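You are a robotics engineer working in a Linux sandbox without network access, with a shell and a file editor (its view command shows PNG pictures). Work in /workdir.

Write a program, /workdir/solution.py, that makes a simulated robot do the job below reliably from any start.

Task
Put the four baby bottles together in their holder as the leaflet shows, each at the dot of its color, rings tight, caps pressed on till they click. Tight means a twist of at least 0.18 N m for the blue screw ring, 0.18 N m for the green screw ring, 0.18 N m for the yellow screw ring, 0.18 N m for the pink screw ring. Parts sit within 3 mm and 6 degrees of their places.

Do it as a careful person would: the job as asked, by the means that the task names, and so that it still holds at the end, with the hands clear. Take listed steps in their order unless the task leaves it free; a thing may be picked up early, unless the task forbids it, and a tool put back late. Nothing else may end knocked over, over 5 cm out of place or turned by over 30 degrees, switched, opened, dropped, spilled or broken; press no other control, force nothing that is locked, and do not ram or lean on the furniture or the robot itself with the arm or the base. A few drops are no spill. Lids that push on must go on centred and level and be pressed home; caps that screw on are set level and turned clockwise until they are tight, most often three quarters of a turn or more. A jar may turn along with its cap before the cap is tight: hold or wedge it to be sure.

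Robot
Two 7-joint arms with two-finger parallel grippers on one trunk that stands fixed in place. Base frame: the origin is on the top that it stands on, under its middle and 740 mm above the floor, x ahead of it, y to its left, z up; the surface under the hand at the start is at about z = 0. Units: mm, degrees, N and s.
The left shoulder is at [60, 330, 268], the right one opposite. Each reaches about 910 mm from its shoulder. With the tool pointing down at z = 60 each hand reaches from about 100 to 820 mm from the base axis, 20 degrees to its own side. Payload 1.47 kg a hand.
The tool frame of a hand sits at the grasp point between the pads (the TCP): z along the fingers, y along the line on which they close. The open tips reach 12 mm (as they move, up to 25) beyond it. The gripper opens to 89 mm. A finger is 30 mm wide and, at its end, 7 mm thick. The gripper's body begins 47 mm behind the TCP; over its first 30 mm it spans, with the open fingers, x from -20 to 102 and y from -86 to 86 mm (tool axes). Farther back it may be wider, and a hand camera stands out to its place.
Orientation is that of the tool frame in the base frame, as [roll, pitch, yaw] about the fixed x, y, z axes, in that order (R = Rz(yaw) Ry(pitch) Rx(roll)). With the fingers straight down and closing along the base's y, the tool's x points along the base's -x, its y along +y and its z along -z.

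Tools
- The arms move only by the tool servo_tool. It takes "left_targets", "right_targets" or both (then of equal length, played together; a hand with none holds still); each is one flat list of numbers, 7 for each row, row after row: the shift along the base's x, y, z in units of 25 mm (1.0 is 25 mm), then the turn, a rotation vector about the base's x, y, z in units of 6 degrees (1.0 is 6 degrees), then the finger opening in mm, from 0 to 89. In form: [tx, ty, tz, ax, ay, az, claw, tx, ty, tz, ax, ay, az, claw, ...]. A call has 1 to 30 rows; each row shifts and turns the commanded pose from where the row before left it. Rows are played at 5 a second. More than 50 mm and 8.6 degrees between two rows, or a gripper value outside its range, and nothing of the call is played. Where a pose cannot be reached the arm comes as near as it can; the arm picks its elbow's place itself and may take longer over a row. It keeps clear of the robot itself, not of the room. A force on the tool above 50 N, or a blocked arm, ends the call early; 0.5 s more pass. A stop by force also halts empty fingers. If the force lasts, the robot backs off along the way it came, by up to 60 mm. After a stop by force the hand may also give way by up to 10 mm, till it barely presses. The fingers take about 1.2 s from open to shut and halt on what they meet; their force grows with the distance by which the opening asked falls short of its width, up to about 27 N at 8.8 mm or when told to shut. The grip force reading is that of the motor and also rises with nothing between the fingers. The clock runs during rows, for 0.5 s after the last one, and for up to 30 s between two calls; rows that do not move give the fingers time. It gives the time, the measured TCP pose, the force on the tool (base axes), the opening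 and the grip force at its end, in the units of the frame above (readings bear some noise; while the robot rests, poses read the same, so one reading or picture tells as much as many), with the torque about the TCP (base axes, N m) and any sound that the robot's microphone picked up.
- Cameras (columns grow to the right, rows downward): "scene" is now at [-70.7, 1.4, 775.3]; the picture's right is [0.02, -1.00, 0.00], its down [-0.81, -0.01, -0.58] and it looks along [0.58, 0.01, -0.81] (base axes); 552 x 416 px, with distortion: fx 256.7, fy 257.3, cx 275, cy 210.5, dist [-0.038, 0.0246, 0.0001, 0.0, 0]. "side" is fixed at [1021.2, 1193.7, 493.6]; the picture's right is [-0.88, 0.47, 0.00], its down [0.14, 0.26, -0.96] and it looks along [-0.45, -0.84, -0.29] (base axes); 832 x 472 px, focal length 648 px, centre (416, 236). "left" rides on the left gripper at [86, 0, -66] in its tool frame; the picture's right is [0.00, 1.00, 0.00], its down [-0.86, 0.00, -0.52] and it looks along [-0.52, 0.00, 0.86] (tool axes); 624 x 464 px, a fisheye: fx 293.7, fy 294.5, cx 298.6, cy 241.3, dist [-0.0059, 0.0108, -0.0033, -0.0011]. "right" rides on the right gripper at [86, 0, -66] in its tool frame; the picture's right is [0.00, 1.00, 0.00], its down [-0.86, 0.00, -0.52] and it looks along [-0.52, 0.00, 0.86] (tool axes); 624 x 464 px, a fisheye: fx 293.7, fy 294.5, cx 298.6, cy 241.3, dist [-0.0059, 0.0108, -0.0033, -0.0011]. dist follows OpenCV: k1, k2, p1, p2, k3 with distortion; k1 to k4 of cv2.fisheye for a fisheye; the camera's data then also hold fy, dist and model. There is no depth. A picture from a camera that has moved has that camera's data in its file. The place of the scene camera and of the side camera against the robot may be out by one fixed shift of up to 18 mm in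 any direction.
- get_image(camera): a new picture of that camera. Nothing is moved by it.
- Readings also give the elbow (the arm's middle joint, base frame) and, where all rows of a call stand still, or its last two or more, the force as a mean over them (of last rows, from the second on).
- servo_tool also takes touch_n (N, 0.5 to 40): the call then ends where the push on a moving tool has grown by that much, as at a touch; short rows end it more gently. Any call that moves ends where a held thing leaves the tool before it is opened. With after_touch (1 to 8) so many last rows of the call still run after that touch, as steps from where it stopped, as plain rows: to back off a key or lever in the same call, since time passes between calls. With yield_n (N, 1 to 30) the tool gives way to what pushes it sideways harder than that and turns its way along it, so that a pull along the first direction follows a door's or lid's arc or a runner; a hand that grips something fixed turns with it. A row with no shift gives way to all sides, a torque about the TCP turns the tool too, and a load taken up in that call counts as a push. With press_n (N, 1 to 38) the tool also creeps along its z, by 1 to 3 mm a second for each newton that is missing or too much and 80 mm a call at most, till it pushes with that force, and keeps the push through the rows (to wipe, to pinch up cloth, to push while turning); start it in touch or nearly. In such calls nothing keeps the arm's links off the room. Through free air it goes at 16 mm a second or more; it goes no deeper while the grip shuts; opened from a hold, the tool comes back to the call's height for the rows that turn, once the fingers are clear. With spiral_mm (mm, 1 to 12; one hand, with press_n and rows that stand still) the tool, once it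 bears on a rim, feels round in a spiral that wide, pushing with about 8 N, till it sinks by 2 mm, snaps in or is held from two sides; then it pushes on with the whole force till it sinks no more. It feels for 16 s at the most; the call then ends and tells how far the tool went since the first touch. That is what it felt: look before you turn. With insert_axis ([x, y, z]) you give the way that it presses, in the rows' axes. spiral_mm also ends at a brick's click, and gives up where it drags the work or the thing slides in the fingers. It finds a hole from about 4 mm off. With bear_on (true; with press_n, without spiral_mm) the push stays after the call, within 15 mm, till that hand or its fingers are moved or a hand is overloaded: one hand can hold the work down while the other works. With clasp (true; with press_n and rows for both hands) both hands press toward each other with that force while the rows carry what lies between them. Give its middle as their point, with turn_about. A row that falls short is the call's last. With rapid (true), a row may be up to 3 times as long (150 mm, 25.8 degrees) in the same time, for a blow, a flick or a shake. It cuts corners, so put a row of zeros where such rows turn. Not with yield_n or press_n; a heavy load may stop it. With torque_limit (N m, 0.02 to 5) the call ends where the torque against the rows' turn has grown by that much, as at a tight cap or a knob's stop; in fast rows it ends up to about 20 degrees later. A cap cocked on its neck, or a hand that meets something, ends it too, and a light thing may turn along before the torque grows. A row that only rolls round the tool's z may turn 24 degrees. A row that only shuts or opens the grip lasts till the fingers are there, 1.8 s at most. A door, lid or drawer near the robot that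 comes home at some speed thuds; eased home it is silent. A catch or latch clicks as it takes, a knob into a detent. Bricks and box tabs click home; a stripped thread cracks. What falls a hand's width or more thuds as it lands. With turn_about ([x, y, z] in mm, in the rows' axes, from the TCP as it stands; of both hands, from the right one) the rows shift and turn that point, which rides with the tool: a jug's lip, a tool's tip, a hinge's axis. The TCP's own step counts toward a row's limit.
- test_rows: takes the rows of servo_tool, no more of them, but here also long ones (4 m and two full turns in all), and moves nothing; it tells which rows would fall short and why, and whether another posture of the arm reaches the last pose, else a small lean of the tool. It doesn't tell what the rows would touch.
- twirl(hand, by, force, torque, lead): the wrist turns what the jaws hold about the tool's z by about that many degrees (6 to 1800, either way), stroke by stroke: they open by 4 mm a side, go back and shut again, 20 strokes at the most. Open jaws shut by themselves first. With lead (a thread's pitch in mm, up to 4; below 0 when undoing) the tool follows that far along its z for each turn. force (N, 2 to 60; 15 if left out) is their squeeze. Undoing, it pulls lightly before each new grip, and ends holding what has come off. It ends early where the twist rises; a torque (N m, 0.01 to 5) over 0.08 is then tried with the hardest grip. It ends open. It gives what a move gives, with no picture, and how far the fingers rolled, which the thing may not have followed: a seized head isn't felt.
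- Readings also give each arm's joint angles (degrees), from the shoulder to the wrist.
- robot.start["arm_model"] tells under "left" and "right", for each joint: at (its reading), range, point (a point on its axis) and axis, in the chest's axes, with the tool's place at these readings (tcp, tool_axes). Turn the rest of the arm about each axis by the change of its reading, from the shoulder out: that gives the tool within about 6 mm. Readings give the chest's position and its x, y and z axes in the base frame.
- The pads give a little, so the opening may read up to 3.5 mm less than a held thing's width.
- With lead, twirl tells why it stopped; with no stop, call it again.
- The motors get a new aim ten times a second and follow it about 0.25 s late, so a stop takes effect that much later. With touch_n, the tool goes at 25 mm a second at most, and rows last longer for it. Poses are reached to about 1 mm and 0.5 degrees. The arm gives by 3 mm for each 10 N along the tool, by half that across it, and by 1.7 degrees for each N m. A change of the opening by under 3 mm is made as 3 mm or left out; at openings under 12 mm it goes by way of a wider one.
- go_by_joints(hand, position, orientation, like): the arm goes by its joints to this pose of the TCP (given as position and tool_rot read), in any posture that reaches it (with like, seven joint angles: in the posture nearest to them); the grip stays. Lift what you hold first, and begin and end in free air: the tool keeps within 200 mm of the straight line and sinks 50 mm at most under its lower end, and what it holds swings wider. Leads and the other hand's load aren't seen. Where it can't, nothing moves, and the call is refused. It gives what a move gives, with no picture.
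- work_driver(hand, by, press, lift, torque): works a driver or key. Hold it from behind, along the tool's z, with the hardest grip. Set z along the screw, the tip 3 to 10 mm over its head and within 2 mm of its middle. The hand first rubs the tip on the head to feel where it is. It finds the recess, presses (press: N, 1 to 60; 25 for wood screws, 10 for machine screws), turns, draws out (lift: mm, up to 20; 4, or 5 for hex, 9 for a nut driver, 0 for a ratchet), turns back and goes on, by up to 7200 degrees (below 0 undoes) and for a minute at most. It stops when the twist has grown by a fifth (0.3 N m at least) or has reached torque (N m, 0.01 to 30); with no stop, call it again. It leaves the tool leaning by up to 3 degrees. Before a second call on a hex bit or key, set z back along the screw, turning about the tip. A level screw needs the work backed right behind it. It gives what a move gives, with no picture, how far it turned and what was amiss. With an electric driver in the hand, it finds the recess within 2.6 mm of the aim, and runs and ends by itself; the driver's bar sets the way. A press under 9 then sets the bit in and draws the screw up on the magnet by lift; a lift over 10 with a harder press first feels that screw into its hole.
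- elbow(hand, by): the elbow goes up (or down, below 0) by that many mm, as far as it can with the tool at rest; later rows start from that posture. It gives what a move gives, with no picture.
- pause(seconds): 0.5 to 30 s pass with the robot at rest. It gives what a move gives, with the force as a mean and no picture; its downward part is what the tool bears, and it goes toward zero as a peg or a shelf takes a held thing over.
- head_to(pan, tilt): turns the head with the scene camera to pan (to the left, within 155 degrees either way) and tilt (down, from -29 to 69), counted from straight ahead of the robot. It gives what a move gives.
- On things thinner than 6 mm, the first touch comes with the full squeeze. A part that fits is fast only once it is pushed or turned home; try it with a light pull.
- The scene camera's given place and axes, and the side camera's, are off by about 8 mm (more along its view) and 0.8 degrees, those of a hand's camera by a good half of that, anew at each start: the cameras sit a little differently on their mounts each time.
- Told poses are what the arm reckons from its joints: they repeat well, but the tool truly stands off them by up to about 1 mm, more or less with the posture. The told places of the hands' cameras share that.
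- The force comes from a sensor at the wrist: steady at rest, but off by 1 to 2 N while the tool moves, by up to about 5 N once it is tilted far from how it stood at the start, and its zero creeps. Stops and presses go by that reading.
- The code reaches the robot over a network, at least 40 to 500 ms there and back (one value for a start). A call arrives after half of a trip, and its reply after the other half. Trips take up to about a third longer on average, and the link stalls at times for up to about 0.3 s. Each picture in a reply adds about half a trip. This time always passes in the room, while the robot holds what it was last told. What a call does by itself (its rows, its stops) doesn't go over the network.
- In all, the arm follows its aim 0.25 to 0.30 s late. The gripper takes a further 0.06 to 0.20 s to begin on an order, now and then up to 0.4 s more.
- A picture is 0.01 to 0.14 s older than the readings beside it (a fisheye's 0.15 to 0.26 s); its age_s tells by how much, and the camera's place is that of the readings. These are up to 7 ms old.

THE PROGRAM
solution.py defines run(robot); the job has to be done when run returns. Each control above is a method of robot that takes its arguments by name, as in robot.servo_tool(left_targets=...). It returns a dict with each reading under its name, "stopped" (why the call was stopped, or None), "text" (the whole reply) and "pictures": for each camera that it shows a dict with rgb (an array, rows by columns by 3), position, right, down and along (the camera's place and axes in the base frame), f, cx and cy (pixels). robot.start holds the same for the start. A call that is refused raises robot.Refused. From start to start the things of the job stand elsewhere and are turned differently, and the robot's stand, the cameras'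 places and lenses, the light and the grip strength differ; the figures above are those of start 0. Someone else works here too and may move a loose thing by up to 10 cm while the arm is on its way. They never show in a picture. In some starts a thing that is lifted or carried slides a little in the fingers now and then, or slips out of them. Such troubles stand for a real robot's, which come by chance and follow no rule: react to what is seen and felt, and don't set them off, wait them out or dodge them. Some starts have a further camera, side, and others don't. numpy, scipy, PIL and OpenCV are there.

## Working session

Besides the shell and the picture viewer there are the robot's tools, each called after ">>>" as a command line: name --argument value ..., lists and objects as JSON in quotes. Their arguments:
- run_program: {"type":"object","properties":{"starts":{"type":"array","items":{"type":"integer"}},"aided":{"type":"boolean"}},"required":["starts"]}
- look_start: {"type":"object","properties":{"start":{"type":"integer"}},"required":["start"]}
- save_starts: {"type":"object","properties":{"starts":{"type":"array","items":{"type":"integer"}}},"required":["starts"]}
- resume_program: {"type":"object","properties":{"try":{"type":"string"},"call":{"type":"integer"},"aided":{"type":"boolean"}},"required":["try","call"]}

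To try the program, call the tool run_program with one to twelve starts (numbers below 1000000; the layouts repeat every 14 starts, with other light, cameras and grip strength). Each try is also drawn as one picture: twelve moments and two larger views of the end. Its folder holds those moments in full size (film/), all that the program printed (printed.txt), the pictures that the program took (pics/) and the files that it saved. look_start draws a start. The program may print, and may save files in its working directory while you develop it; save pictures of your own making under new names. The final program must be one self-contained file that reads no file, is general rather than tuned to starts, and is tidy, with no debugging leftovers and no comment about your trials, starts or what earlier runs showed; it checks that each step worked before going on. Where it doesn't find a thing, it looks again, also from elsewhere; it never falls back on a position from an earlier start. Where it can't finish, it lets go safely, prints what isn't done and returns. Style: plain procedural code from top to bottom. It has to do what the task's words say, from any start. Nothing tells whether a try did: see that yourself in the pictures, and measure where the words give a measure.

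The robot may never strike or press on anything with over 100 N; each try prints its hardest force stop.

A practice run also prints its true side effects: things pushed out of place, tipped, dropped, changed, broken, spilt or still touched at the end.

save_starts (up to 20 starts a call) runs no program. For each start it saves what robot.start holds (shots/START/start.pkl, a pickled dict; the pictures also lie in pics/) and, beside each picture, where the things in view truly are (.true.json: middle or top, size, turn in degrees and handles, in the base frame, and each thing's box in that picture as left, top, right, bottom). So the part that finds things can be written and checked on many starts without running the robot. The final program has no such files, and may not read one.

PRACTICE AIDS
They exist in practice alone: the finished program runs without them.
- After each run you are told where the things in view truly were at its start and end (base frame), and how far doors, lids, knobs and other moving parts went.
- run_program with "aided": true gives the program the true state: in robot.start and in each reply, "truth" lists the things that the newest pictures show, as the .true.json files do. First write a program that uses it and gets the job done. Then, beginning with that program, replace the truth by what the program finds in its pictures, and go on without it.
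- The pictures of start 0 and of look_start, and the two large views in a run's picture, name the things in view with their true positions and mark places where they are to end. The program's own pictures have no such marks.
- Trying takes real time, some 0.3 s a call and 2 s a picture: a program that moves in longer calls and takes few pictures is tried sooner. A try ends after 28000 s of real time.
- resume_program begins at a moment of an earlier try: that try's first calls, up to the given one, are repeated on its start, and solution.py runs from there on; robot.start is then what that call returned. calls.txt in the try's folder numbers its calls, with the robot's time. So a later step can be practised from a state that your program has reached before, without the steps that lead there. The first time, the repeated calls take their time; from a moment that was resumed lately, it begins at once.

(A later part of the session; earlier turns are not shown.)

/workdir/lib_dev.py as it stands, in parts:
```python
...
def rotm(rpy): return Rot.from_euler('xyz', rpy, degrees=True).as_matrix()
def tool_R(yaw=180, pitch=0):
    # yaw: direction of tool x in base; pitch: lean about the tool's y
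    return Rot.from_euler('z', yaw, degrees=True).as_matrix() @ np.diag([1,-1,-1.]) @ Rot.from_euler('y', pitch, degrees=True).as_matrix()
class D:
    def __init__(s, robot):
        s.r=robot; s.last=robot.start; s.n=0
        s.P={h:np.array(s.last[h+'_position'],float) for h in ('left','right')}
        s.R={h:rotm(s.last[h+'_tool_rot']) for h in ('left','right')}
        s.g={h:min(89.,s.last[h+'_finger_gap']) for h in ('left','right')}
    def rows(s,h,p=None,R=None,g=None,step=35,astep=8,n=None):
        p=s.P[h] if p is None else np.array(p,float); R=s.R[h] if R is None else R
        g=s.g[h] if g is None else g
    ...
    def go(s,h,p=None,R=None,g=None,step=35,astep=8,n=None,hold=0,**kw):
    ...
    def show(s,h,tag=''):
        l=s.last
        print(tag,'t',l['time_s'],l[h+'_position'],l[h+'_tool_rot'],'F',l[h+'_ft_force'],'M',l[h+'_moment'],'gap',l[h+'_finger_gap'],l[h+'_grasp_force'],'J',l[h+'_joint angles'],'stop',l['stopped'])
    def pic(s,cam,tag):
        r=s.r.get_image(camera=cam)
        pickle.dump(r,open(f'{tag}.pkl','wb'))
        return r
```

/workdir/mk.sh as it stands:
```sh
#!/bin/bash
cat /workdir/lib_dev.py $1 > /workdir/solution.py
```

View /workdir/v/a.png

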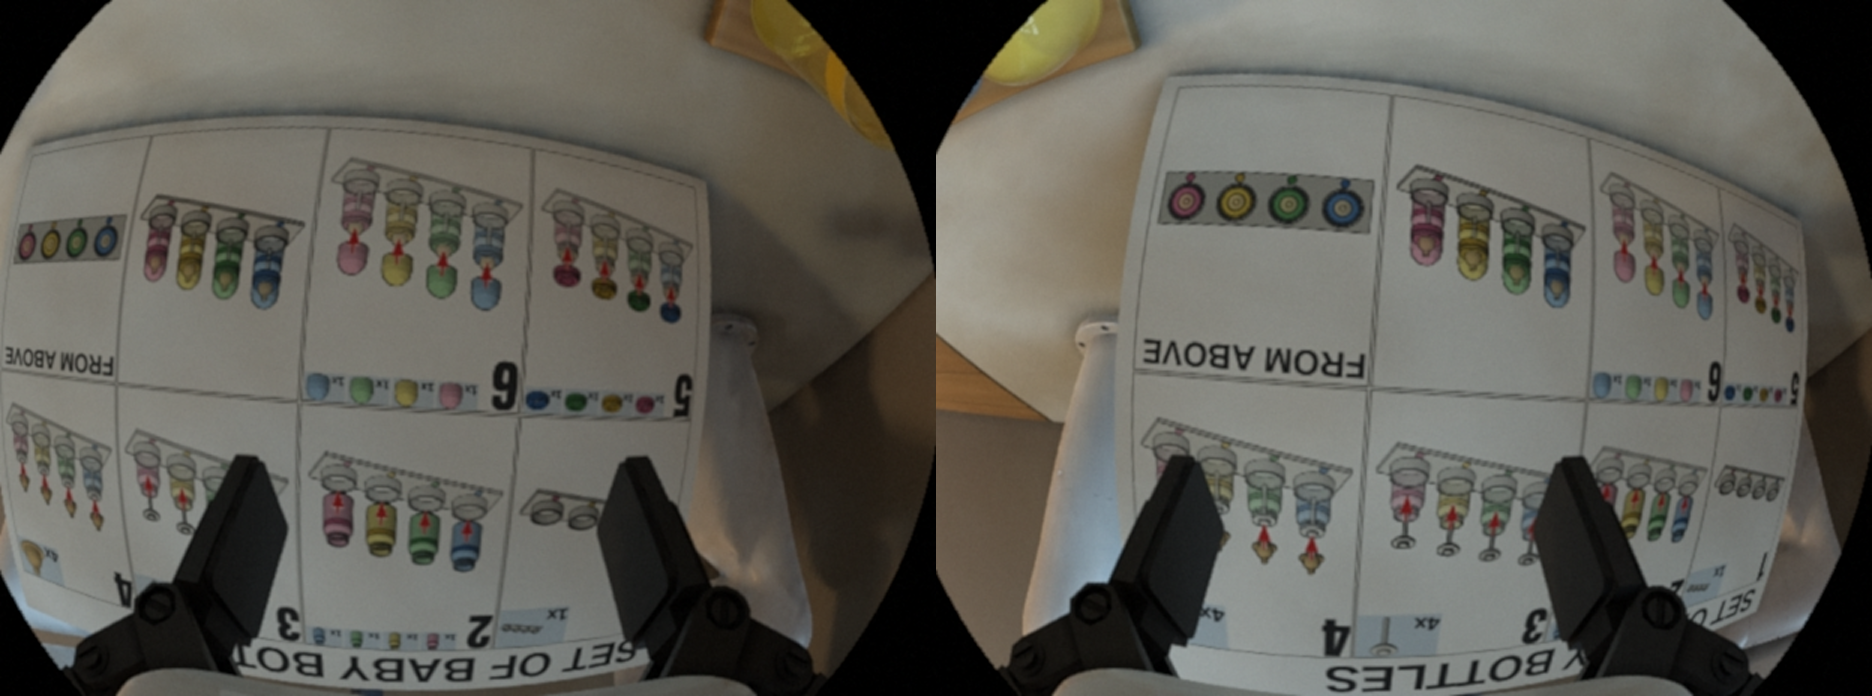

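View /workdir/v/b.png

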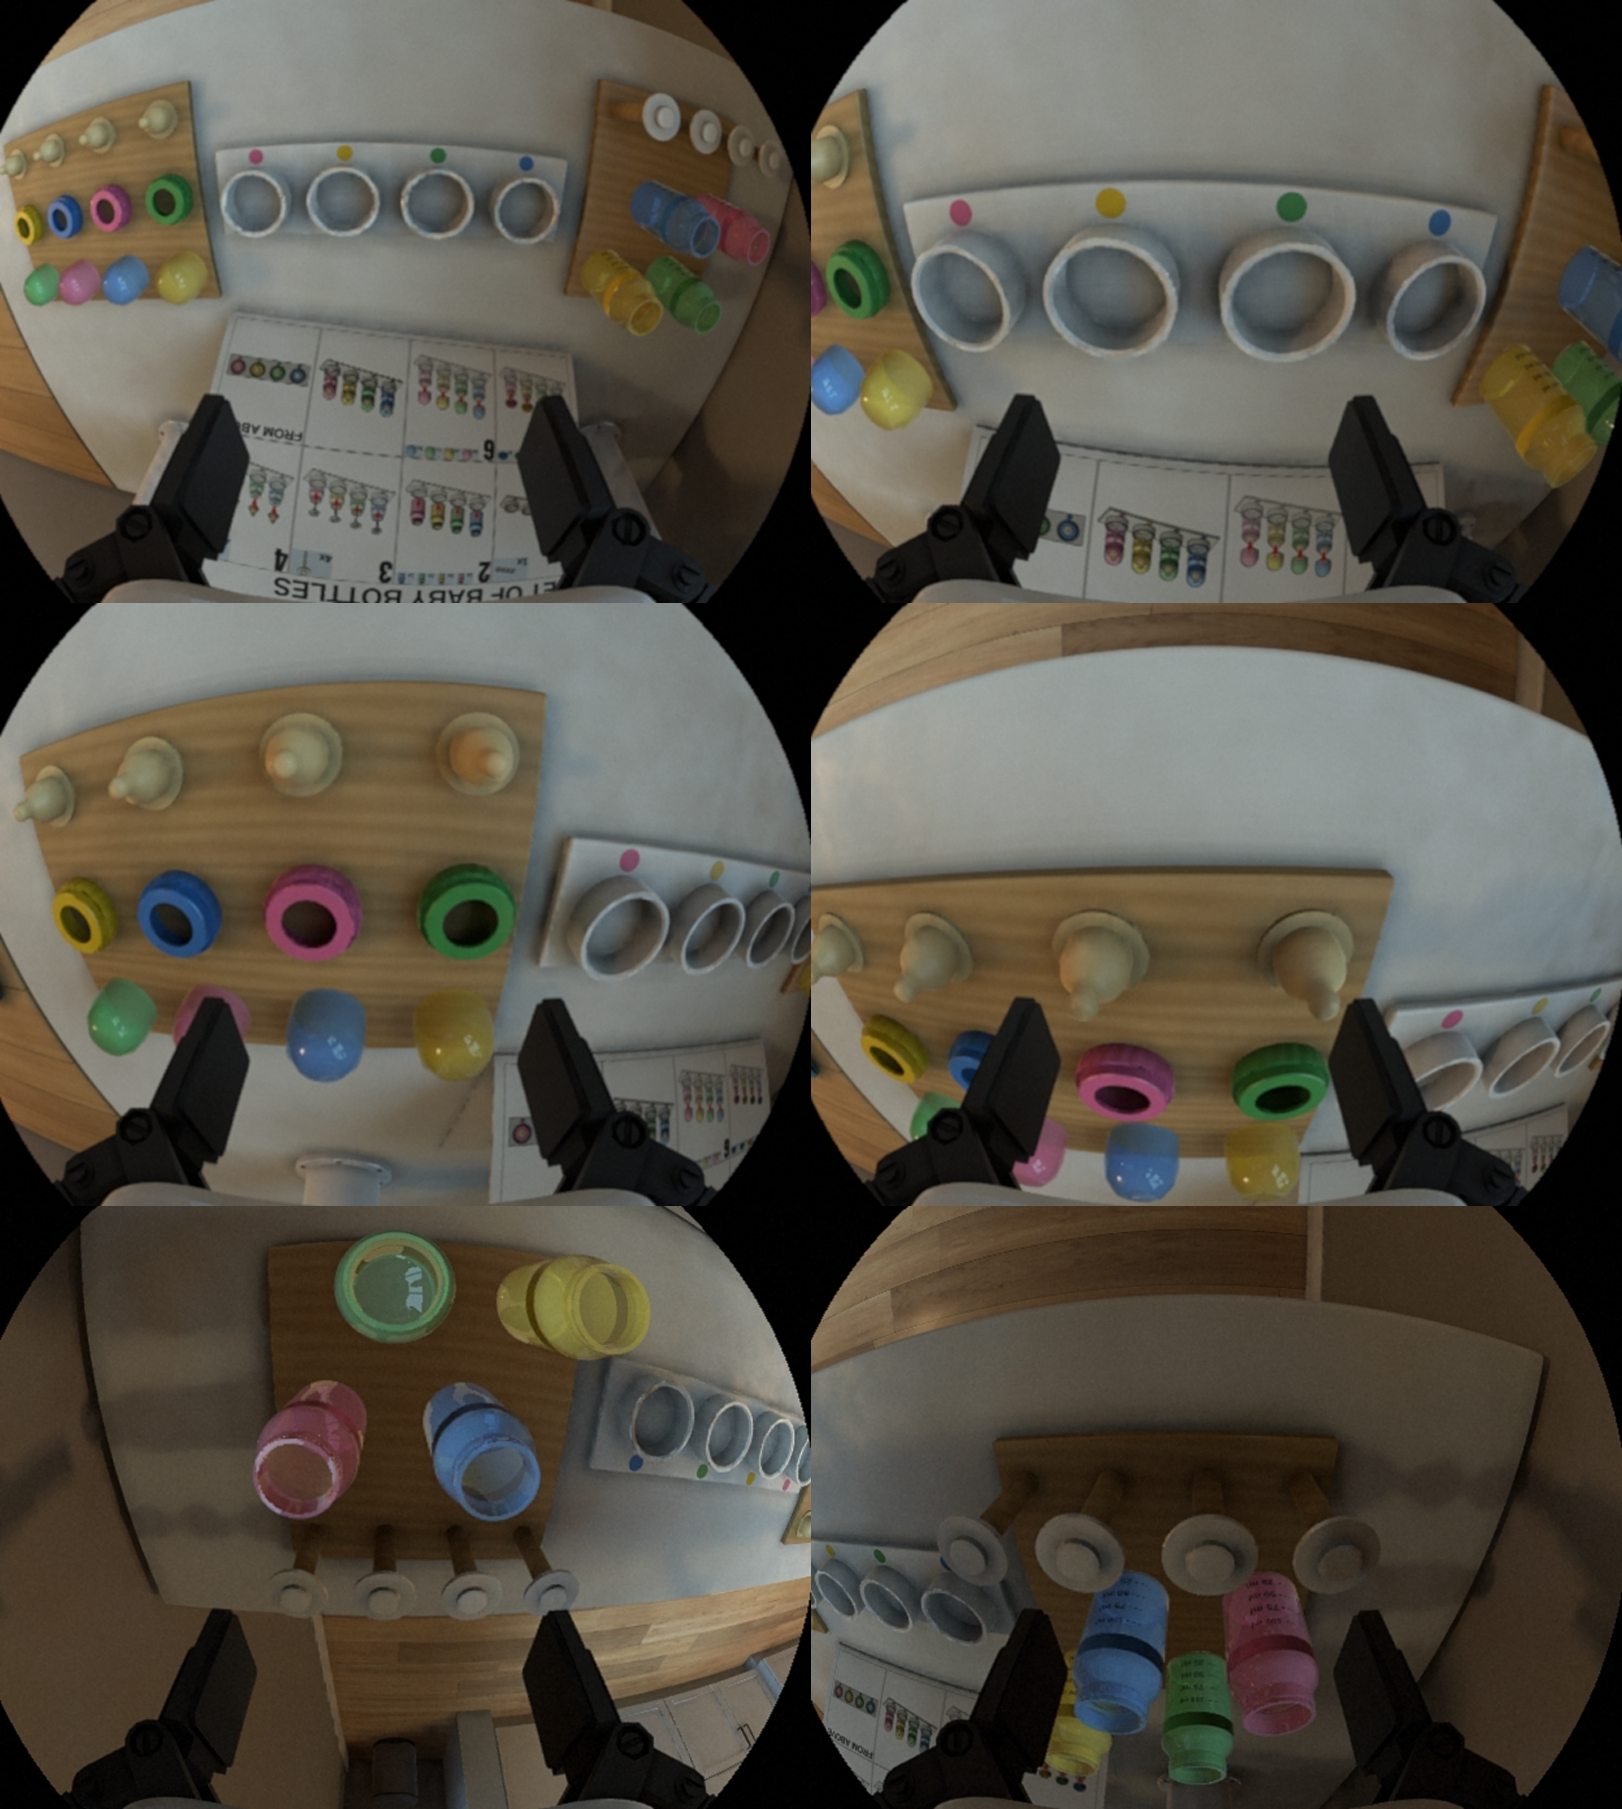

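```bash
cd /workdir; cat >> lib_dev.py <<'EOF'
def proj(c,P):
    P=np.asarray(P,float); d=P-c['position']
    x,y,z=d@c['right'],d@c['down'],d@c['along']
    k=c.get('dist')
    if c.get('model')=='fisheye':
        r=np.hypot(x,y)+1e-9; t=np.arctan2(r,z); t2=t*t
        s=t*(1+t2*(k[0]+t2*(k[1]+t2*(k[2]+t2*k[3]))))/r
        u,v=x*s,y*s
    else:
        u,v=x/z,y/z
        if k is not None:
            r2=u*u+v*v; s=1+r2*(k[0]+r2*(k[1]+r2*k[4])); u,v=u*s,v*s
    return np.stack([c['cx']+c['f']*u,c['cy']+c.get('fy',c['f'])*v],-1)
def ray(c,uv):
    uv=np.asarray(uv,float); u=(uv[...,0]-c['cx'])/c['f']; v=(uv[...,1]-c['cy'])/c.get('fy',c['f']); k=c.get('dist')
    if c.get('model')=='fisheye':
        td=np.hypot(u,v)+1e-9; t=td.copy()
        for i in range(6):
            t2=t*t; t=td/(1+t2*(k[0]+t2*(k[1]+t2*(k[2]+t2*k[3]))))
        x,y,z=u/td*np.sin(t),v/td*np.sin(t),np.cos(t)
    else:
        x,y=u,v
        if k is not None:
            for i in range(6):
                r2=x*x+y*y; s=1+r2*(k[0]+r2*(k[1]+r2*k[4])); x,y=u/s,v/s
        z=np.ones_like(x)
    d=x[...,None]*c['right']+y[...,None]*c['down']+z[...,None]*c['along']
    return d/np.linalg.norm(d,axis=-1,keepdims=True)
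def ortho(c,o,eu,ev,nu,nv,s):
    U,V=np.meshgrid(np.arange(nu)*s,np.arange(nv)*s)
    uv=proj(c,np.array(o,float)+U[...,None]*np.array(eu,float)+V[...,None]*np.array(ev,float)).astype(np.float32)
    return cv2.remap(c['rgb'],uv[...,0],uv[...,1],cv2.INTER_CUBIC)
def ld(f):
    r=pickle.load(open(f,'rb')); return list(r['pictures'].values())[0]
EOF
python3 - <<'EOF'
import pickle
r=pickle.load(open('/workdir/runs/005_start3/holder_lo.pkl','rb'))
print(r.keys()); print({k:v for k,v in r['pictures']['left'].items() if k!='rgb'})
import numpy as np
from lib_dev import *
np.set_printoptions(precision=3,suppress=True)
for s in (0,3,5):
  d=pickle.load(open(f'/workdir/shots/{s}/start.pkl','rb'))
  for h in ('left','right'):
    R=rotm(d[h+'_tool_rot']); c=d['pictures'][h]
    print(s,h,R.T@(c['position']-d[h+'_position']),R.T@c['right'],R.T@c['along'],c['cx'],c['cy'],c['f'])
    m=d['arm_model'][h]
    # unwind to zero
    pts=np.array(m['point']);ax=np.array(m['axis']);ax/=np.linalg.norm(ax,axis=1)[:,None];tcp=np.array(m['tcp']);T=np.array(m['tool_axes'])
    for j in range(6,-1,-1):
        Rj=Rot.from_rotvec(-np.radians(m['at'][j])*ax[j]).as_matrix()
        pts[j+1:]=(pts[j+1:]-pts[j])@Rj.T+pts[j]; ax[j+1:]=ax[j+1:]@Rj.T; tcp=Rj@(tcp-pts[j])+pts[j]; T=T@Rj.T
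    if s==0: print(pts,ax,tcp,T,m['range'])
EOF
cat > e2.py <<'EOF'
def run(robot):
    d=D(robot)
    r=d.go('right',[450,-330,330],tool_R(90))
    r=d.go('left',[450,100,330],tool_R(270))
    r=d.go('left',[450,200,300],tool_R(0))
    r=d.go('right',[450,-330,300],tool_R(0))
    for h,ys in (('left',200),('right',-300)):
        pass
    # calibration views
    d.go('right',[400,-450,300])
    k=0
    for p,yaw,pit in (([400,0,200],0,0),([450,0,120],0,0),([456,0,180],-90,0),([500,0,180],-160,0),([456,0,180],-90,0),([456,0,180],0,0),([456,0,180],80,0),([456,0,180],0,0),([420,0,150],0,25),([450,0,150],0,-25)):
        d.go('left',p,tool_R(yaw,pit),hold=2); d.show('left'); d.pic('left',f'L{k}'); k+=1
    d.go('left',[430,200,200],tool_R(0))
    d.go('left',[500,226,110],tool_R(0),hold=2); d.pic('left','n_top')
    d.go('left',[385,226,110],tool_R(0),hold=2); d.pic('left','r_top')
    d.go('left',[470,130,160],tool_R(-90),hold=2)
    d.go('left',[546,170,70],tool_R(-90,-45),hold=2); d.show('left'); d.pic('left','n_side')
    d.go('left',[462,170,75],tool_R(-90,-45),hold=2); d.show('left'); d.pic('left','r_side')
    d.go('left',[400,170,90],tool_R(-90,-45),hold=2); d.show('left'); d.pic('left','c_side')
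    d.go('left',[450,300,250],tool_R(0))
    k=0
    d.go('right',[420,-200,300])
    for p,yaw,pit in (([400,0,200],0,0),([450,0,120],0,0),([456,0,180],90,0),([500,0,180],160,0),([456,0,180],90,0),([456,0,180],0,0),([456,0,180],-80,0),([456,0,180],0,0),([420,0,150],0,25),([450,0,150],0,-25)):
        d.go('right',p,tool_R(yaw,pit),hold=2); d.show('right'); d.pic('right',f'R{k}'); k+=1
    d.go('right',[480,-130,200],tool_R(90))
    d.go('right',[520,-190,150],tool_R(90,-45),hold=2); d.show('right'); d.pic('right','t_side')
    d.go('right',[420,-190,160],tool_R(90,-45),hold=2); d.show('right'); d.pic('right','b_side')
EOF
./mk.sh e2.py
```

```text
dict_keys(['stopped', 'text', 'taken', 'pictures'])
{'position': array([537.3,   1.1, 186. ]), 'right': array([-2.1e-03, -1.0e+00,  1.0e-04]), 'down': array([-0.8552,  0.0019,  0.5183]), 'along': array([-0.5183,  0.001 , -0.8552]), 'f': 293.7, 'cx': 298.6, 'cy': 241.3, 'fy': 294.5, 'dist': array([-0.0059,  0.0108, -0.0033, -0.0011]), 'model': 'fisheye', 'age_s': 0.204}
0 left [ 87.268  -0.016 -66.605] [ 0.001  1.    -0.001] [-0.518  0.001  0.856] 298.6 241.3 293.7
[[ 60.    330.      0.   ]
 [ 60.    330.      0.   ]
 [ 60.038 329.961 292.986]
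 [112.562 329.975 293.073]
 [ 35.157 329.952 635.609]
 [ 35.157 329.952 635.609]
 [-40.847 329.943 732.54 ]] [[ 0.  0. -1.]
 [ 0.  1.  0.]
 [ 0.  0. -1.]
 [ 0.  1.  0.]
 [-0.  0. -1.]
 [ 0.  1.  0.]
 [ 0.  0. -1.]] [-40.813 329.835 882.341] [[-1.  0. -0.]
 [-0. -1. -0.]
 [-0. -0.  1.]] [[-175.0, 175.0], [-116.0, 118.0], [-175.0, 175.0], [-3.0, 181.0], [-175.0, 175.0], [-95.0, 178.0], [-175.0, 175.0]]
0 right [ 86.    0.3 -65.9] [0. 1. 0.] [-0.518 -0.     0.856] 298.6 241.3 293.7
[[  60.    -330.       0.   ]
 [  60.    -330.       0.   ]
 [  59.98  -330.002  293.073]
 [ 112.462 -329.973  293.037]
 [  34.965 -330.008  635.537]
 [  34.965 -330.008  635.537]
 [ -41.104 -330.001  732.48 ]] [[ 0.  0.  1.]
 [ 0.  1.  0.]
 [-0.  0.  1.]
 [ 0.  1.  0.]
 [-0. -0.  1.]
 [ 0.  1.  0.]
 [-0. -0.  1.]] [ -41.086 -330.035  882.28 ] [[-1.  0. -0.]
 [-0. -1. -0.]
 [-0. -0.  1.]] [[-175.0, 175.0], [-116.0, 118.0], [-175.0, 175.0], [-3.0, 181.0], [-175.0, 175.0], [-95.0, 178.0], [-175.0, 175.0]]
3 left [ 86.    0.8 -66.6] [-0.  1.  0.] [-0.516 -0.001  0.857] 298.6 241.3 293.7
3 right [ 86.346  -0.215 -65.949] [ 0.     1.    -0.001] [-0.517  0.001  0.856] 298.6 241.3 293.7
5 left [ 85.7  -0.4 -66.4] [ 0.001  1.    -0.002] [-0.516  0.002  0.857] 298.6 241.3 293.7
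5 right [ 86.3  -0.1 -65.9] [ 0.001  1.    -0.001] [-0.516  0.001  0.857] 298.6 241.3 293.7
```

>>> run_program --starts '[3]'

```text
start 3: the program ran to its end; ended at 103 s after 64 calls; force stops 0; side effects: none; picture: runs/006_start3/film.png
truly, at the start (base frame, mm): bottle holder middle [456.0, -1.0, 16.0], turned 89.0 degrees; blue baby bottle middle [463.0, -282.0, 60.0], turned 89.0 degrees; vent tube middle [554.0, -391.0, 52.0], turned 89.0 degrees; rubber nipple middle [546.0, 226.0, 28.0], turned 90.0 degrees; green baby bottle middle [378.0, -329.0, 60.0], turned 89.0 degrees; vent tube middle [554.0, -335.0, 52.0], turned 89.0 degrees; rubber nipple middle [546.0, 310.0, 28.0], turned 90.0 degrees; yellow baby bottle middle [379.0, -237.0, 60.0], turned 89.0 degrees; vent tube middle [555.0, -279.0, 52.0], turned 89.0 degrees; rubber nipple middle [546.0, 394.0, 28.0], turned 90.0 degrees; pink baby bottle middle [462.0, -374.0, 60.0], turned 89.0 degrees; vent tube middle [555.0, -223.0, 52.0], turned 89.0 degrees; rubber nipple middle [546.0, 478.0, 28.0], turned 90.0 degrees; blue screw ring middle [462.0, 394.0, 19.0], turned 90.0 degrees; blue bottle cap middle [376.0, 310.0, 33.0], turned 90.0 degrees; green screw ring middle [462.0, 226.0, 19.0], turned 90.0 degrees
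truly, at the end (base frame, mm): bottle holder middle [456.0, -1.0, 16.0], turned 89.0 degrees; blue baby bottle middle [463.0, -282.0, 60.0], turned 89.0 degrees; vent tube middle [554.0, -391.0, 52.0], turned 89.0 degrees; rubber nipple middle [546.0, 226.0, 28.0], turned 90.0 degrees; green baby bottle middle [378.0, -329.0, 60.0], turned 89.0 degrees; vent tube middle [554.0, -335.0, 52.0], turned 89.0 degrees; rubber nipple middle [546.0, 310.0, 28.0], turned 90.0 degrees; yellow baby bottle middle [379.0, -237.0, 60.0], turned 89.0 degrees; vent tube middle [555.0, -279.0, 52.0], turned 89.0 degrees; rubber nipple middle [546.0, 394.0, 28.0], turned 90.0 degrees; pink baby bottle middle [462.0, -374.0, 60.0], turned 89.0 degrees; vent tube middle [555.0, -223.0, 52.0], turned 89.0 degrees; rubber nipple middle [546.0, 478.0, 28.0], turned 90.0 degrees; blue screw ring middle [462.0, 394.0, 19.0], turned 90.0 degrees; blue bottle cap middle [376.0, 310.0, 33.0], turned 90.0 degrees; green screw ring middle [462.0, 226.0, 19.0], turned 90.0 degrees
0.4, 0.2, 0.0] M [-0.03, 0.02, 0.05] gap 88.8 0.1 J [42.0, 29.1, -10.1, 90.1, 18.1, 83.4, 26.4] stop None
 t 55.7 [546.9, 169.6, 69.1] [-179.8, 44.9, -89.7] F [1.3, 0.9, 0.4] M [-0.13, 0.18, 0.08] gap 88.8 0.0 J [53.8, 41.5, -25.3, 95.4, -22.0, 72.4, -47.4] stop None
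 t 57.6 [462.9, 169.3, 74.8] [-179.8, 44.8, -89.7] F [1.5, 1.4, 0.2] M [-0.15, 0.21, 0.09] gap 88.8 0.1 J [60.3, 29.5, -24.3, 112.8, -24.6, 70.6, -39.1] stop None
 t 59.3 [400.7, 169.8, 90.1] [-179.8, 44.8, -89.7] F [1.8, 1.1, 0.3] M [-0.14, 0.25, 0.13] gap 88.8 0.1 J [66.6, 20.0, -24.7, 123.2, -25.2, 72.2, -33.6] stop None
 t 67.6 [400.4, -0.0, 200.1] [179.8, 0.0, 0.0] F [0.1, -0.4, -0.3] M [0.05, 0.01, 0.0] gap 88.8 0.0 J [15.9, 2.9, 28.7, 118.7, -1.8, 58.9, 45.5] stop None
 t 69.5 [449.7, -0.4, 118.9] [179.8, 0.0, 0.0] F [-0.1, -0.2, -0.1] M [0.02, -0.01, 0.01] gap 88.8 0.0 J [16.2, 16.9, 25.5, 116.3, -9.8, 48.9, 47.3] stop None
 t 73.2 [456.3, -0.0, 179.7] [179.8, -0.2, 90.0] F [0.0, -0.1, -0.5] M [0.01, 0.0, 0.0] gap 88.8 0.1 J [5.0, 13.8, 37.4, 111.3, -9.9, 57.8, -43.1] stop None
 t 76.2 [500.4, -0.0, 179.0] [179.8, 0.2, 160.2] F [-0.3, -0.3, -0.2] M [0.03, -0.04, 0.0] gap 88.8 0.0 J [-1.7, 23.4, 44.5, 102.3, -18.5, 61.6, -110.9] stop None
 t 79.3 [456.3, -0.1, 179.5] [179.8, 0.1, 89.9] F [0.2, -0.2, -0.2] M [0.02, 0.03, 0.0] gap 88.8 0.1 J [6.2, 13.8, 36.2, 111.1, -9.8, 58.0, -43.1] stop None
 t 83.0 [456.5, -0.5, 180.0] [179.8, 0.2, 0.0] F [-0.2, -0.1, -0.1] M [0.01, -0.03, 0.0] gap 88.8 0.0 J [15.9, 12.7, 25.6, 110.7, -6.4, 58.3, 44.3] stop None
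 t 86.5 [456.7, 0.1, 179.6] [180.0, 0.1, -79.8] F [-0.1, -0.2, -0.2] M [0.03, -0.01, 0.0] gap 88.8 0.0 J [23.5, 11.9, 17.3, 111.1, -4.1, 57.6, 122.5] stop None
 t 90.0 [456.3, 0.0, 179.6] [179.9, 0.0, 0.0] F [0.0, -0.2, -0.3] M [0.02, 0.01, 0.0] gap 88.8 0.1 J [17.1, 12.4, 24.3, 111.0, -6.1, 57.8, 44.1] stop None
 t 92.0 [420.4, -0.3, 149.6] [179.9, -24.9, 0.1] F [0.2, -0.2, 0.0] M [0.02, 0.04, 0.02] gap 88.8 0.1 J [22.9, 1.3, 24.0, 135.0, -37.2, 31.7, 76.8] stop None
 t 94.7 [450.1, -0.9, 149.3] [180.0, 25.1, 0.2] F [-0.2, -0.2, -0.1] M [0.02, -0.02, 0.0] gap 88.8 0.1 J [12.1, 31.3, 27.6, 90.8, 1.4, 80.9, 38.0] stop None
 t 100.3 [520.5, -189.8, 150.5] [179.9, 45.1, 89.8] F [0.1, -0.4, -0.4] M [0.0, 0.01, 0.0] gap 88.8 0.1 J [10.7, 28.5, 28.0, 100.4, -45.9, 90.4, -35.3] stop None
 t 102.2 [420.8, -190.2, 159.5] [179.8, 45.1, 89.8] F [0.3, -0.3, -0.3] M [0.01, 0.04, -0.02] gap 88.8 0.0 J [10.1, 13.2, 32.3, 119.4, -37.8, 86.8, -30.8] stop None
```

```bash
cd /workdir; python3 - <<'EOF'
from lib_dev import *
R='runs/006_start3/'
def prof(c,x,y,z0,z1,w=70,s=0.16):
    d=np.array([x,y,0])-c['position']; d[2]=0; d/=np.linalg.norm(d); eu=np.array([d[1],-d[0],0])
    im=ortho(c,np.array([x,y,z1])-eu*w/2,eu,[0,0,-1],int(w/s),int((z1-z0)/s),s)
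    im=np.clip(im*(200/np.percentile(im,99)),0,255).astype(np.uint8)
    for z in range(int(np.ceil(z0/10))*10,z1,10):
        v=int((z1-z)/s); cv2.line(im,(0,v),(14,v),(255,255,0),1); cv2.putText(im,str(z),(15,v+4),0,0.4,(255,255,0))
    for u in range(-30,31,10):
        cv2.line(im,(int((u+w/2)/s),0),(int((u+w/2)/s),10),(255,255,0),1)
    return im
a=[prof(ld(R+'n_side.pkl'),546,226,-10,65),prof(ld(R+'r_side.pkl'),462,226,-10,65),prof(ld(R+'c_side.pkl'),376,226,-10,65)]
b=[prof(ld(R+'t_side.pkl'),555,-279,-10,130),prof(ld(R+'b_side.pkl'),463,-282,-10,130),prof(ld(R+'b_side.pkl'),378,-329,-10,130)]
cv2.imwrite('v/a.png',np.vstack([np.hstack(a),np.hstack(b)])[...,::-1])
EOF
```

```text
(no output)
```

View /workdir/v/a.png

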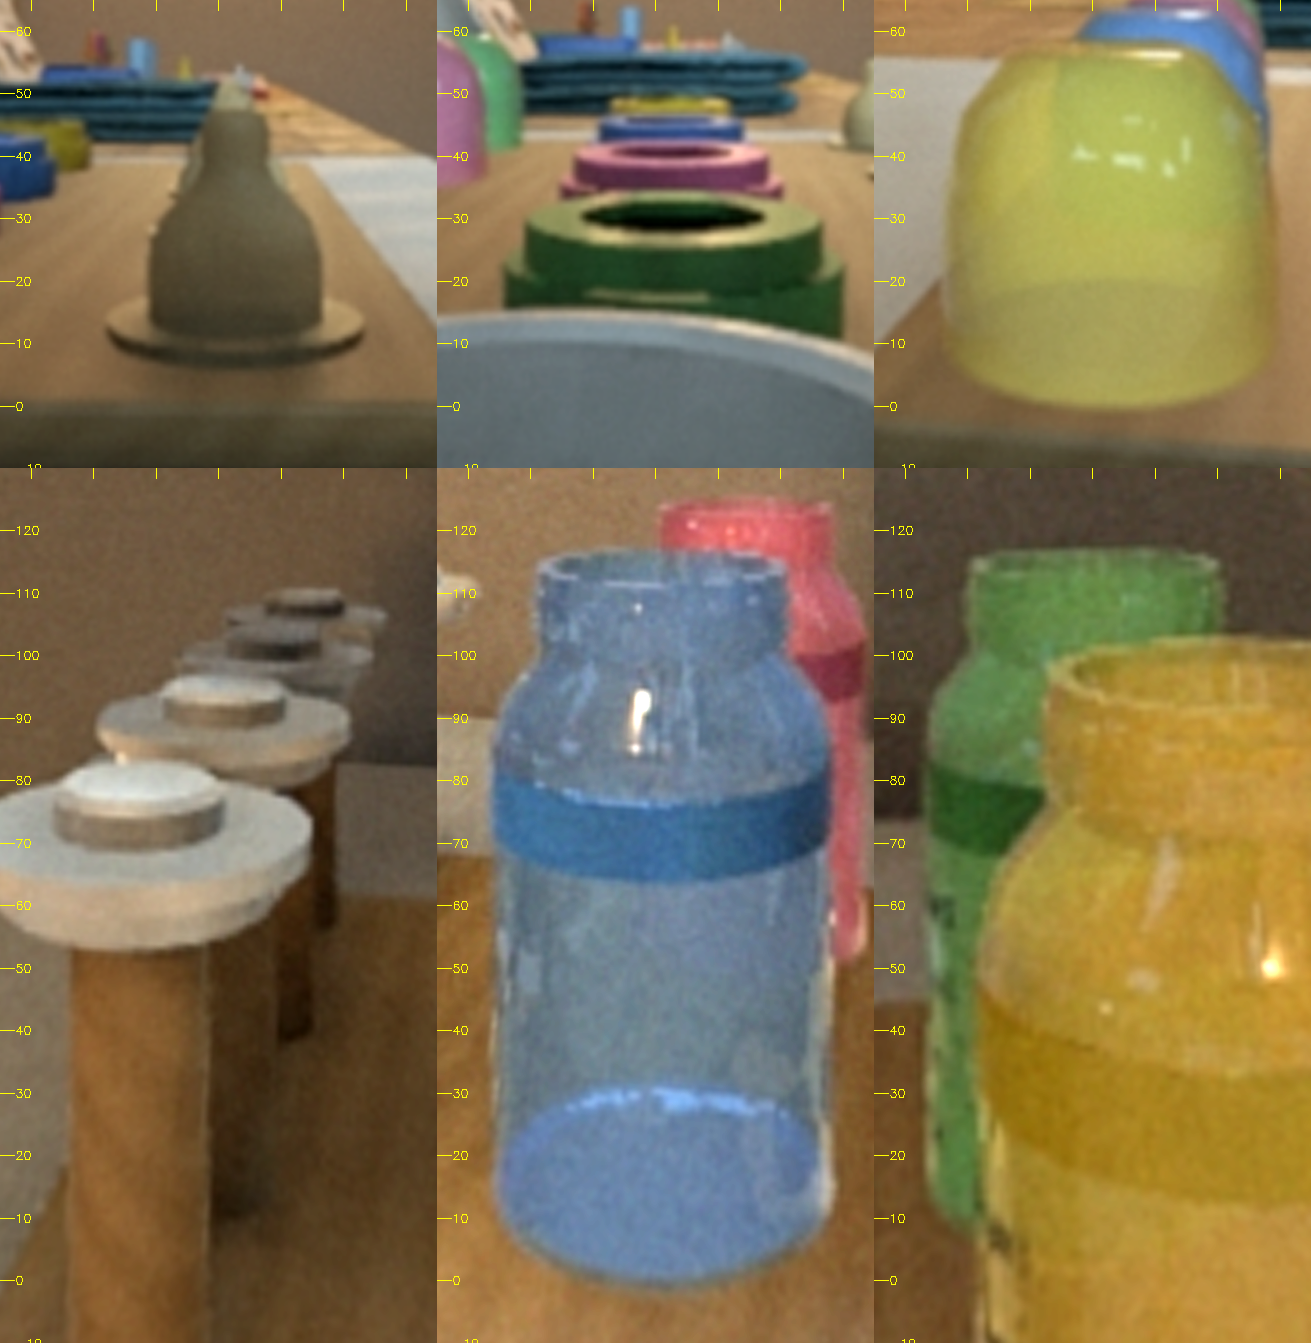

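```bash
cd /workdir; cat > cal0.py <<'EOF'
from lib_dev import *
from scipy.optimize import least_squares
np.set_printoptions(precision=2,suppress=True)
R='runs/006_start3/'
def corr(c,q):
    A=np.stack([c['right'],c['down'],c['along']],1); U,_,V=np.linalg.svd(A); A=U@V
    B=A@Rot.from_rotvec(np.radians(q[3:])).as_matrix()
    return dict(c,position=c['position']+A@q[:3],right=B[:,0],down=B[:,1],along=B[:,2])
def dots(c):
    out=[]
    for y in (125,41,-43,-127):
        s=0.25;o=np.array([491-15,y-15,4.]);im=ortho(c,o,[1,0,0],[0,1,0],120,120,s).astype(np.float32)+3
        ch=im/im.sum(2,keepdims=True); bg=np.median(ch.reshape(-1,3),0); d=cv2.GaussianBlur(np.linalg.norm(ch-bg,axis=2),(0,0),2)
        m=d>d.max()/2; ys,xs=np.nonzero(m)
        out.append(proj(c,o+[xs.mean()*s,ys.mean()*s,0]) if 60<m.sum()*s*s<200 else [np.nan]*2)
    return np.array(out)
Q={}
for h in 'LR':
    cs=[ld(R+f'{h}{k}.pkl') for k in range(10)]; ob=[dots(c) for c in cs]
    def res(p):
        return np.nan_to_num(np.concatenate([(proj(corr(c,p[:6]),p[6:].reshape(4,3))-o).ravel() for c,o in zip(cs,ob)]))
    r=least_squares(res,np.r_[np.zeros(6),np.array([[491,y,4] for y in (125,41,-43,-127)]).ravel()],loss='soft_l1')
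    print(h,r.x[:6],r.x[6:].reshape(4,3).tolist().__repr__()[:0],np.isnan(np.array(ob)).sum()//2); print(r.x[6:].reshape(4,3)); print(r.fun.reshape(10,8)); Q[h]=r.x[:6]
pickle.dump(Q,open('Q3.pkl','wb'))
c=corr(ld(R+'L0.pkl'),Q['L'])
ims=[ortho(c,[516,189,z],[0,-1,0],[-1,0,0],1520,480,0.25) for z in (4,32)]
for im in ims:
    for x in range(400,516,10): cv2.line(im,(0,(516-x)*4),(20,(516-x)*4),(255,0,0)); cv2.putText(im,str(x),(20,(516-x)*4+4),0,0.4,(255,0,0))
    for y in range(-190,189,10): cv2.line(im,((189-y)*4,0),((189-y)*4,10 if y%50 else 25),(255,0,0))
for y in (125,41,-43,-127):
    for r in (28,32): cv2.circle(ims[1],((189-y)*4,int((516-449-y*0.017)*4)),r*4,(0,255,0))
cv2.imwrite('v/a.png',np.vstack(ims)[...,::-1])
EOF
python3 cal0.py
```

```text
L [ 1.93 -2.6   0.75 -0.29  0.   -0.02]  0
[[ 494.53  126.87    9.42]
 [ 492.7    41.39    9.79]
 [ 490.72  -44.06   10.05]
 [ 488.73 -129.34   10.31]]
[[ 0.09  0.2   0.1   0.05  0.18  0.18  0.06  0.21]
 [-0.17 -0.16  0.06 -0.3  -0.27 -0.28 -0.72 -0.22]
 [ 0.12 -0.19 -0.05  0.11 -0.1   0.07 -0.18 -0.09]
 [-0.19 -0.03  0.67 -0.53  0.38 -1.09 -0.28 -0.48]
 [ 0.17  0.13 -0.13  0.46 -0.34  0.33 -0.52 -0.02]
 [ 0.34 -0.14  0.32 -0.09  0.32 -0.13  0.02 -0.1 ]
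 [ 0.02  0.17  0.14  0.31  0.29  0.21  0.31  0.15]
 [ 0.1  -0.06  0.1  -0.06  0.17 -0.15  0.11 -0.01]
 [ 0.04  0.26 -0.07  0.13 -0.17  0.07 -0.34  0.15]
 [-0.79  0.02 -0.07 -0.01  0.1   0.24 -0.01  0.46]]
R [ 1.05 -4.29 -1.14 -0.05 -0.49  0.16]  0
[[ 494.05  125.9    10.11]
 [ 491.33   40.45   10.14]
 [ 488.56  -45.26    9.49]
 [ 485.92 -131.92    7.19]]
[[-0.62  0.21 -0.65  0.07 -0.32  0.02 -0.23 -0.16]
 [ 0.42  0.17 -0.02  0.19 -0.41  0.   -0.48  0.28]
 [ 0.25 -0.05  0.44  0.08  0.34  0.4   0.31  0.68]
 [-0.03 -0.39 -0.5  -1.08 -0.61 -0.8   0.3  -0.47]
 [ 0.53  0.09  0.57  0.09  0.37  0.36  0.26  0.54]
 [ 0.3  -0.59  0.23 -0.53  0.18 -0.52 -0.05 -0.24]
 [-0.11  0.78 -0.16  0.23 -0.13 -0.15 -0.   -0.95]
 [ 0.35 -0.25  0.35 -0.39  0.45 -0.5   0.11 -0.27]
 [-0.26  0.54 -0.49  0.41 -0.46  0.37 -0.58  0.19]
 [ 0.2   0.09  0.25  0.24 -0.23  0.41 -0.06  0.31]]
```

View /workdir/v/a.png

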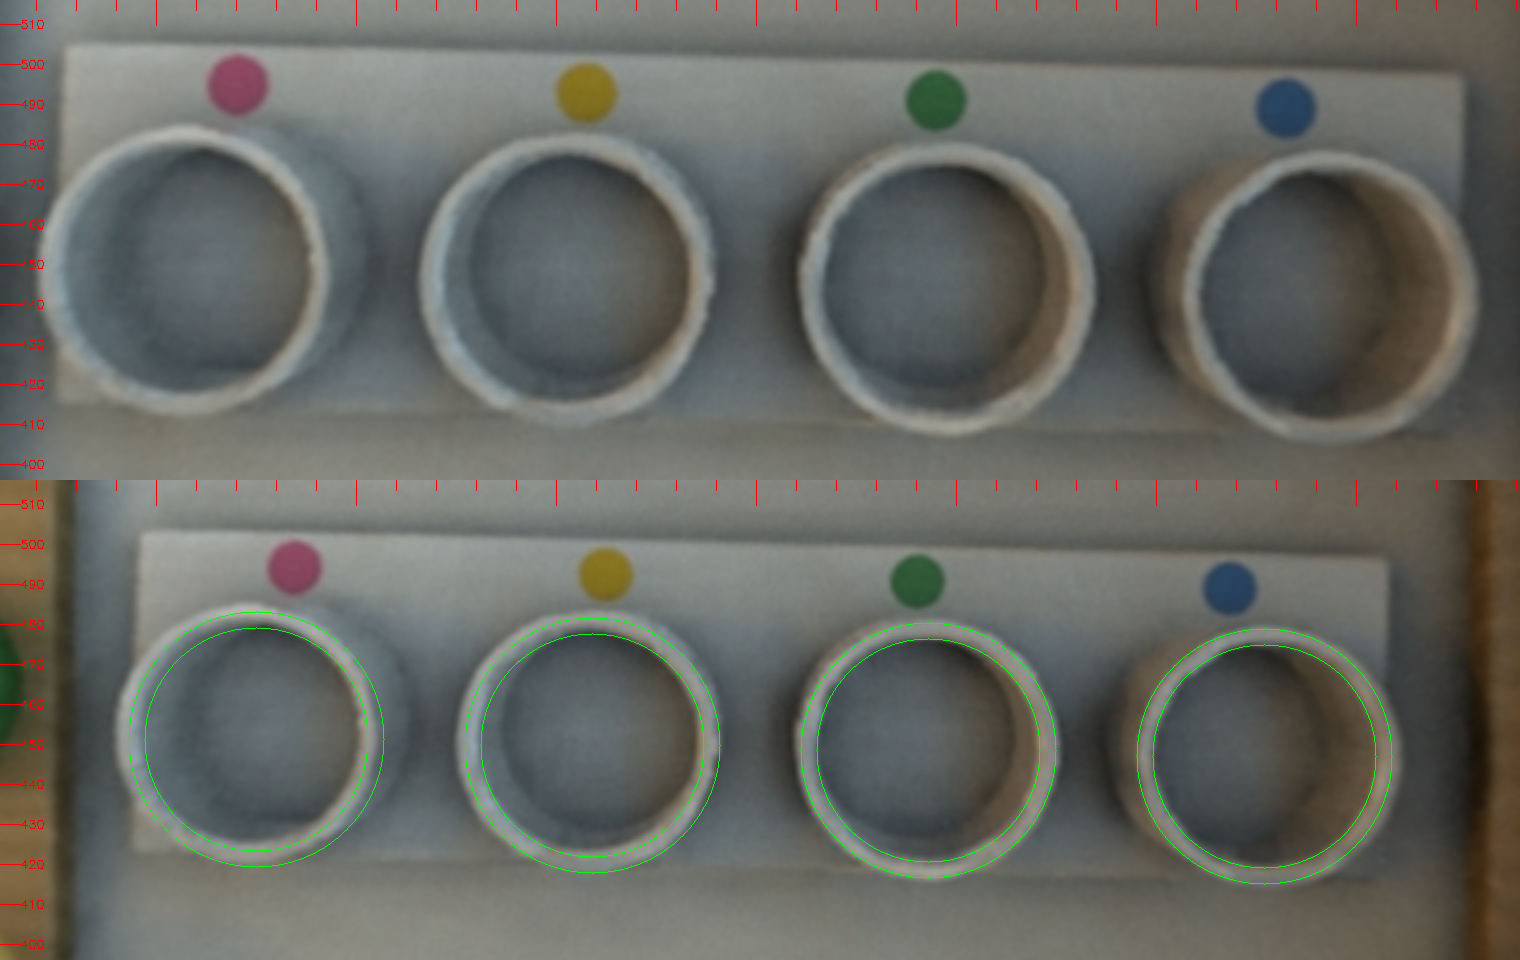

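```bash
cd /workdir; python3 - <<'EOF'
import re
s=open('lib_dev.py').read()
s=s.replace("""        print(tag,'t',l['time_s'],l[h+'_position'],l[h+'_tool_rot'],'F',l[h+'_ft_force'],'M',l[h+'_moment'],'gap',l[h+'_finger_gap'],l[h+'_grasp_force'],'J',l[h+'_joint angles'],'stop',l['stopped'])""",
"""        extra=[x for x in l['text'].split('\\n') if not x.startswith(('left_','right_','chest','head','time_s','left joints','right joints'))]
        print(tag,l['time_s'],l[h+'_position'],l[h+'_tool_rot'],'F',l[h+'_ft_force'],'M',l[h+'_moment'],'g',l[h+'_finger_gap'],l[h+'_grasp_force'],extra,file=LOG,flush=True)
    def truth(s,*names):
        for t in s.last.get('truth',[]):
            if any(n in t['name'] for n in names): print('   T',t['name'],t['centre'],t['yaw'],t['tilt'],t['foot_top_z'],{k:v for k,v in t.items() if k not in ('name','centre','yaw','tilt','foot_top_z','size','box')},file=LOG,flush=True)""")
s=s.replace("class D:","LOG=None\nclass D:").replace("        s.r=robot;","        global LOG\n        LOG=open('log.txt','w')\n        s.r=robot;")
open('lib_dev.py','w').write(s)
EOF
cat > e3.py <<'EOF'
def ext(g): return 12+np.sqrt(55**2-(35.465-(89-g)/2)**2)-42.04
def run(robot):
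    d=D(robot)
    d.go('right',[450,-330,330],tool_R(90))
    d.go('left',[450,100,330],tool_R(270))
    d.go('left',[450,200,300],tool_R(0))
    d.go('right',[450,-330,300],tool_R(0))
    # look at right fingers with left camera
    d.go('right',[450,-50,200],tool_R(90),g=60,hold=3)
    d.go('left',[450,130,220],tool_R(90,-45)); d.show('left'); d.pic('left','fing60')
    d.go('right',g=89,hold=6);d.pic('left','fing89')
    d.go('right',R=tool_R(0),g=40,hold=3);d.pic('left','fingside')
    d.go('left',[450,250,250],tool_R(0))
    W=[446.7,-130]
    h='right'
    d.go(h,[463,-282,200],g=72); d.go(h,[463,-282,80],hold=1); d.show(h,'pre')
    d.go(h,g=0); d.show(h,'grip'); d.pic(h,'b_grip')
    d.go(h,[463,-282,130]); d.go(h,W+[130],hold=1); d.show(h,'over');d.pic(h,'b_over'); d.truth('blue baby')
    d.go(h,W+[65],touch_n=6); d.show(h,'down')
    d.go(h,g=70); d.go(h,W+[200]); d.pic(h,'b_done'); d.go(h,hold=1); d.truth('blue baby','holder')
    T=[555,-223]
    d.go(h,T+[200],g=52); d.go(h,T+[85+ext(40)],hold=1); d.go(h,g=0); d.show(h,'tube'); d.pic(h,'t_grip')
    d.go(h,T+[215],hold=1); d.show(h,'up'); d.go(h,W+[215],hold=1); d.pic(h,'t_over')
    d.go('left',[450,60,200],tool_R(90,-45));d.pic('left','t_hang')
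    d.go(h,W+[150],hold=1);d.pic('left','t_in'); d.go(h,W+[120],touch_n=4); d.show(h,'down');d.pic('left','t_down')
    d.go(h,g=52); d.show(h,'open');d.go(h,W+[200]);d.pic('left','t_rel'); d.pic(h,'t_done'); d.go(h,hold=1); d.truth('blue baby','tube')
    d.go(h,[420,-330,260])
    h='left'
    N=[546,226]
    d.go(h,[500,200,200],tool_R(0),g=45); d.go(h,N+[100]); d.go(h,N+[14+ext(27)],hold=1); d.go(h,g=22); d.show(h,'nip22');d.pic(h,'n_grip22'); d.go(h,g=0); d.show(h,'nip0'); d.pic(h,'n_grip')
    d.go(h,N+[170]); d.go(h,W+[170],hold=1); d.pic(h,'n_over')
    d.go('right',[450,-260,190],tool_R(-90,-45)); d.pic('right','n_hang')
    d.go(h,W+[125],touch_n=4); d.show(h,'down'); d.pic('right','n_down')
    d.go(h,g=45);d.go(h,W+[200]); d.pic('right','n_rel');d.pic(h,'n_done'); d.go(h,hold=1); d.truth('blue baby','nipple')
    G=[462,394]
    d.go(h,G+[170],g=70); d.go(h,G+[11.5+ext(52)],hold=1); d.go(h,g=0); d.show(h,'ring'); d.pic(h,'r_grip')
    d.go(h,G+[185]); d.go(h,W+[185],hold=1); d.pic(h,'r_over');d.pic('right','r_hang')
    d.go(h,W+[110],touch_n=5); d.show(h,'down'); d.pic('right','r_down'); d.go(h,hold=1); d.truth('blue')
EOF
./mk.sh e3.py
```

```text
(no output)
```

>>> run_program --starts '[3]' --aided true

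```text
start 3: the program ran to its end; ended at 111 s after 73 calls; force stops 0; side effects: baby ring blue is still touched; picture: runs/007_start3/film.png
truly, at the start (base frame, mm): bottle holder middle [456.0, -1.0, 16.0], turned 89.0 degrees; blue baby bottle middle [463.0, -282.0, 60.0], turned 89.0 degrees; vent tube middle [554.0, -391.0, 52.0], turned 89.0 degrees; rubber nipple middle [546.0, 226.0, 28.0], turned 90.0 degrees; green baby bottle middle [378.0, -329.0, 60.0], turned 89.0 degrees; vent tube middle [554.0, -335.0, 52.0], turned 89.0 degrees; rubber nipple middle [546.0, 310.0, 28.0], turned 90.0 degrees; yellow baby bottle middle [379.0, -237.0, 60.0], turned 89.0 degrees; vent tube middle [555.0, -279.0, 52.0], turned 89.0 degrees; rubber nipple middle [546.0, 394.0, 28.0], turned 90.0 degrees; pink baby bottle middle [462.0, -374.0, 60.0], turned 89.0 degrees; vent tube middle [555.0, -223.0, 52.0], turned 89.0 degrees; rubber nipple middle [546.0, 478.0, 28.0], turned 90.0 degrees; blue screw ring middle [462.0, 394.0, 19.0], turned 90.0 degrees; blue bottle cap middle [376.0, 310.0, 33.0], turned 90.0 degrees; green screw ring middle [462.0, 226.0, 19.0], turned 90.0 degrees
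truly, at the end (base frame, mm): bottle holder middle [456.0, -2.0, 16.0], turned 89.0 degrees; blue baby bottle middle [447.0, -129.0, 60.0], turned 89.0 degrees; vent tube middle [553.0, -392.0, 52.0], turned 89.0 degrees; rubber nipple middle [446.0, -130.0, 133.0], turned 91.0 degrees; green baby bottle middle [377.0, -330.0, 60.0], turned 89.0 degrees; vent tube middle [553.0, -336.0, 52.0], turned 89.0 degrees; rubber nipple middle [546.0, 310.0, 28.0], turned 90.0 degrees; yellow baby bottle middle [378.0, -238.0, 60.0], turned 89.0 degrees; vent tube middle [554.0, -280.0, 52.0], turned 89.0 degrees; rubber nipple middle [546.0, 394.0, 28.0], turned 90.0 degrees; pink baby bottle middle [461.0, -375.0, 60.0], turned 89.0 degrees; vent tube middle [447.0, -129.0, 81.0], turned 88.0 degrees; rubber nipple middle [546.0, 478.0, 28.0], turned 90.0 degrees; blue screw ring middle [447.0, -129.0, 117.0], turned 90.0 degrees; blue bottle cap middle [376.0, 310.0, 33.0], turned 90.0 degrees; green screw ring middle [462.0, 226.0, 19.0], turned 90.0 degrees
```

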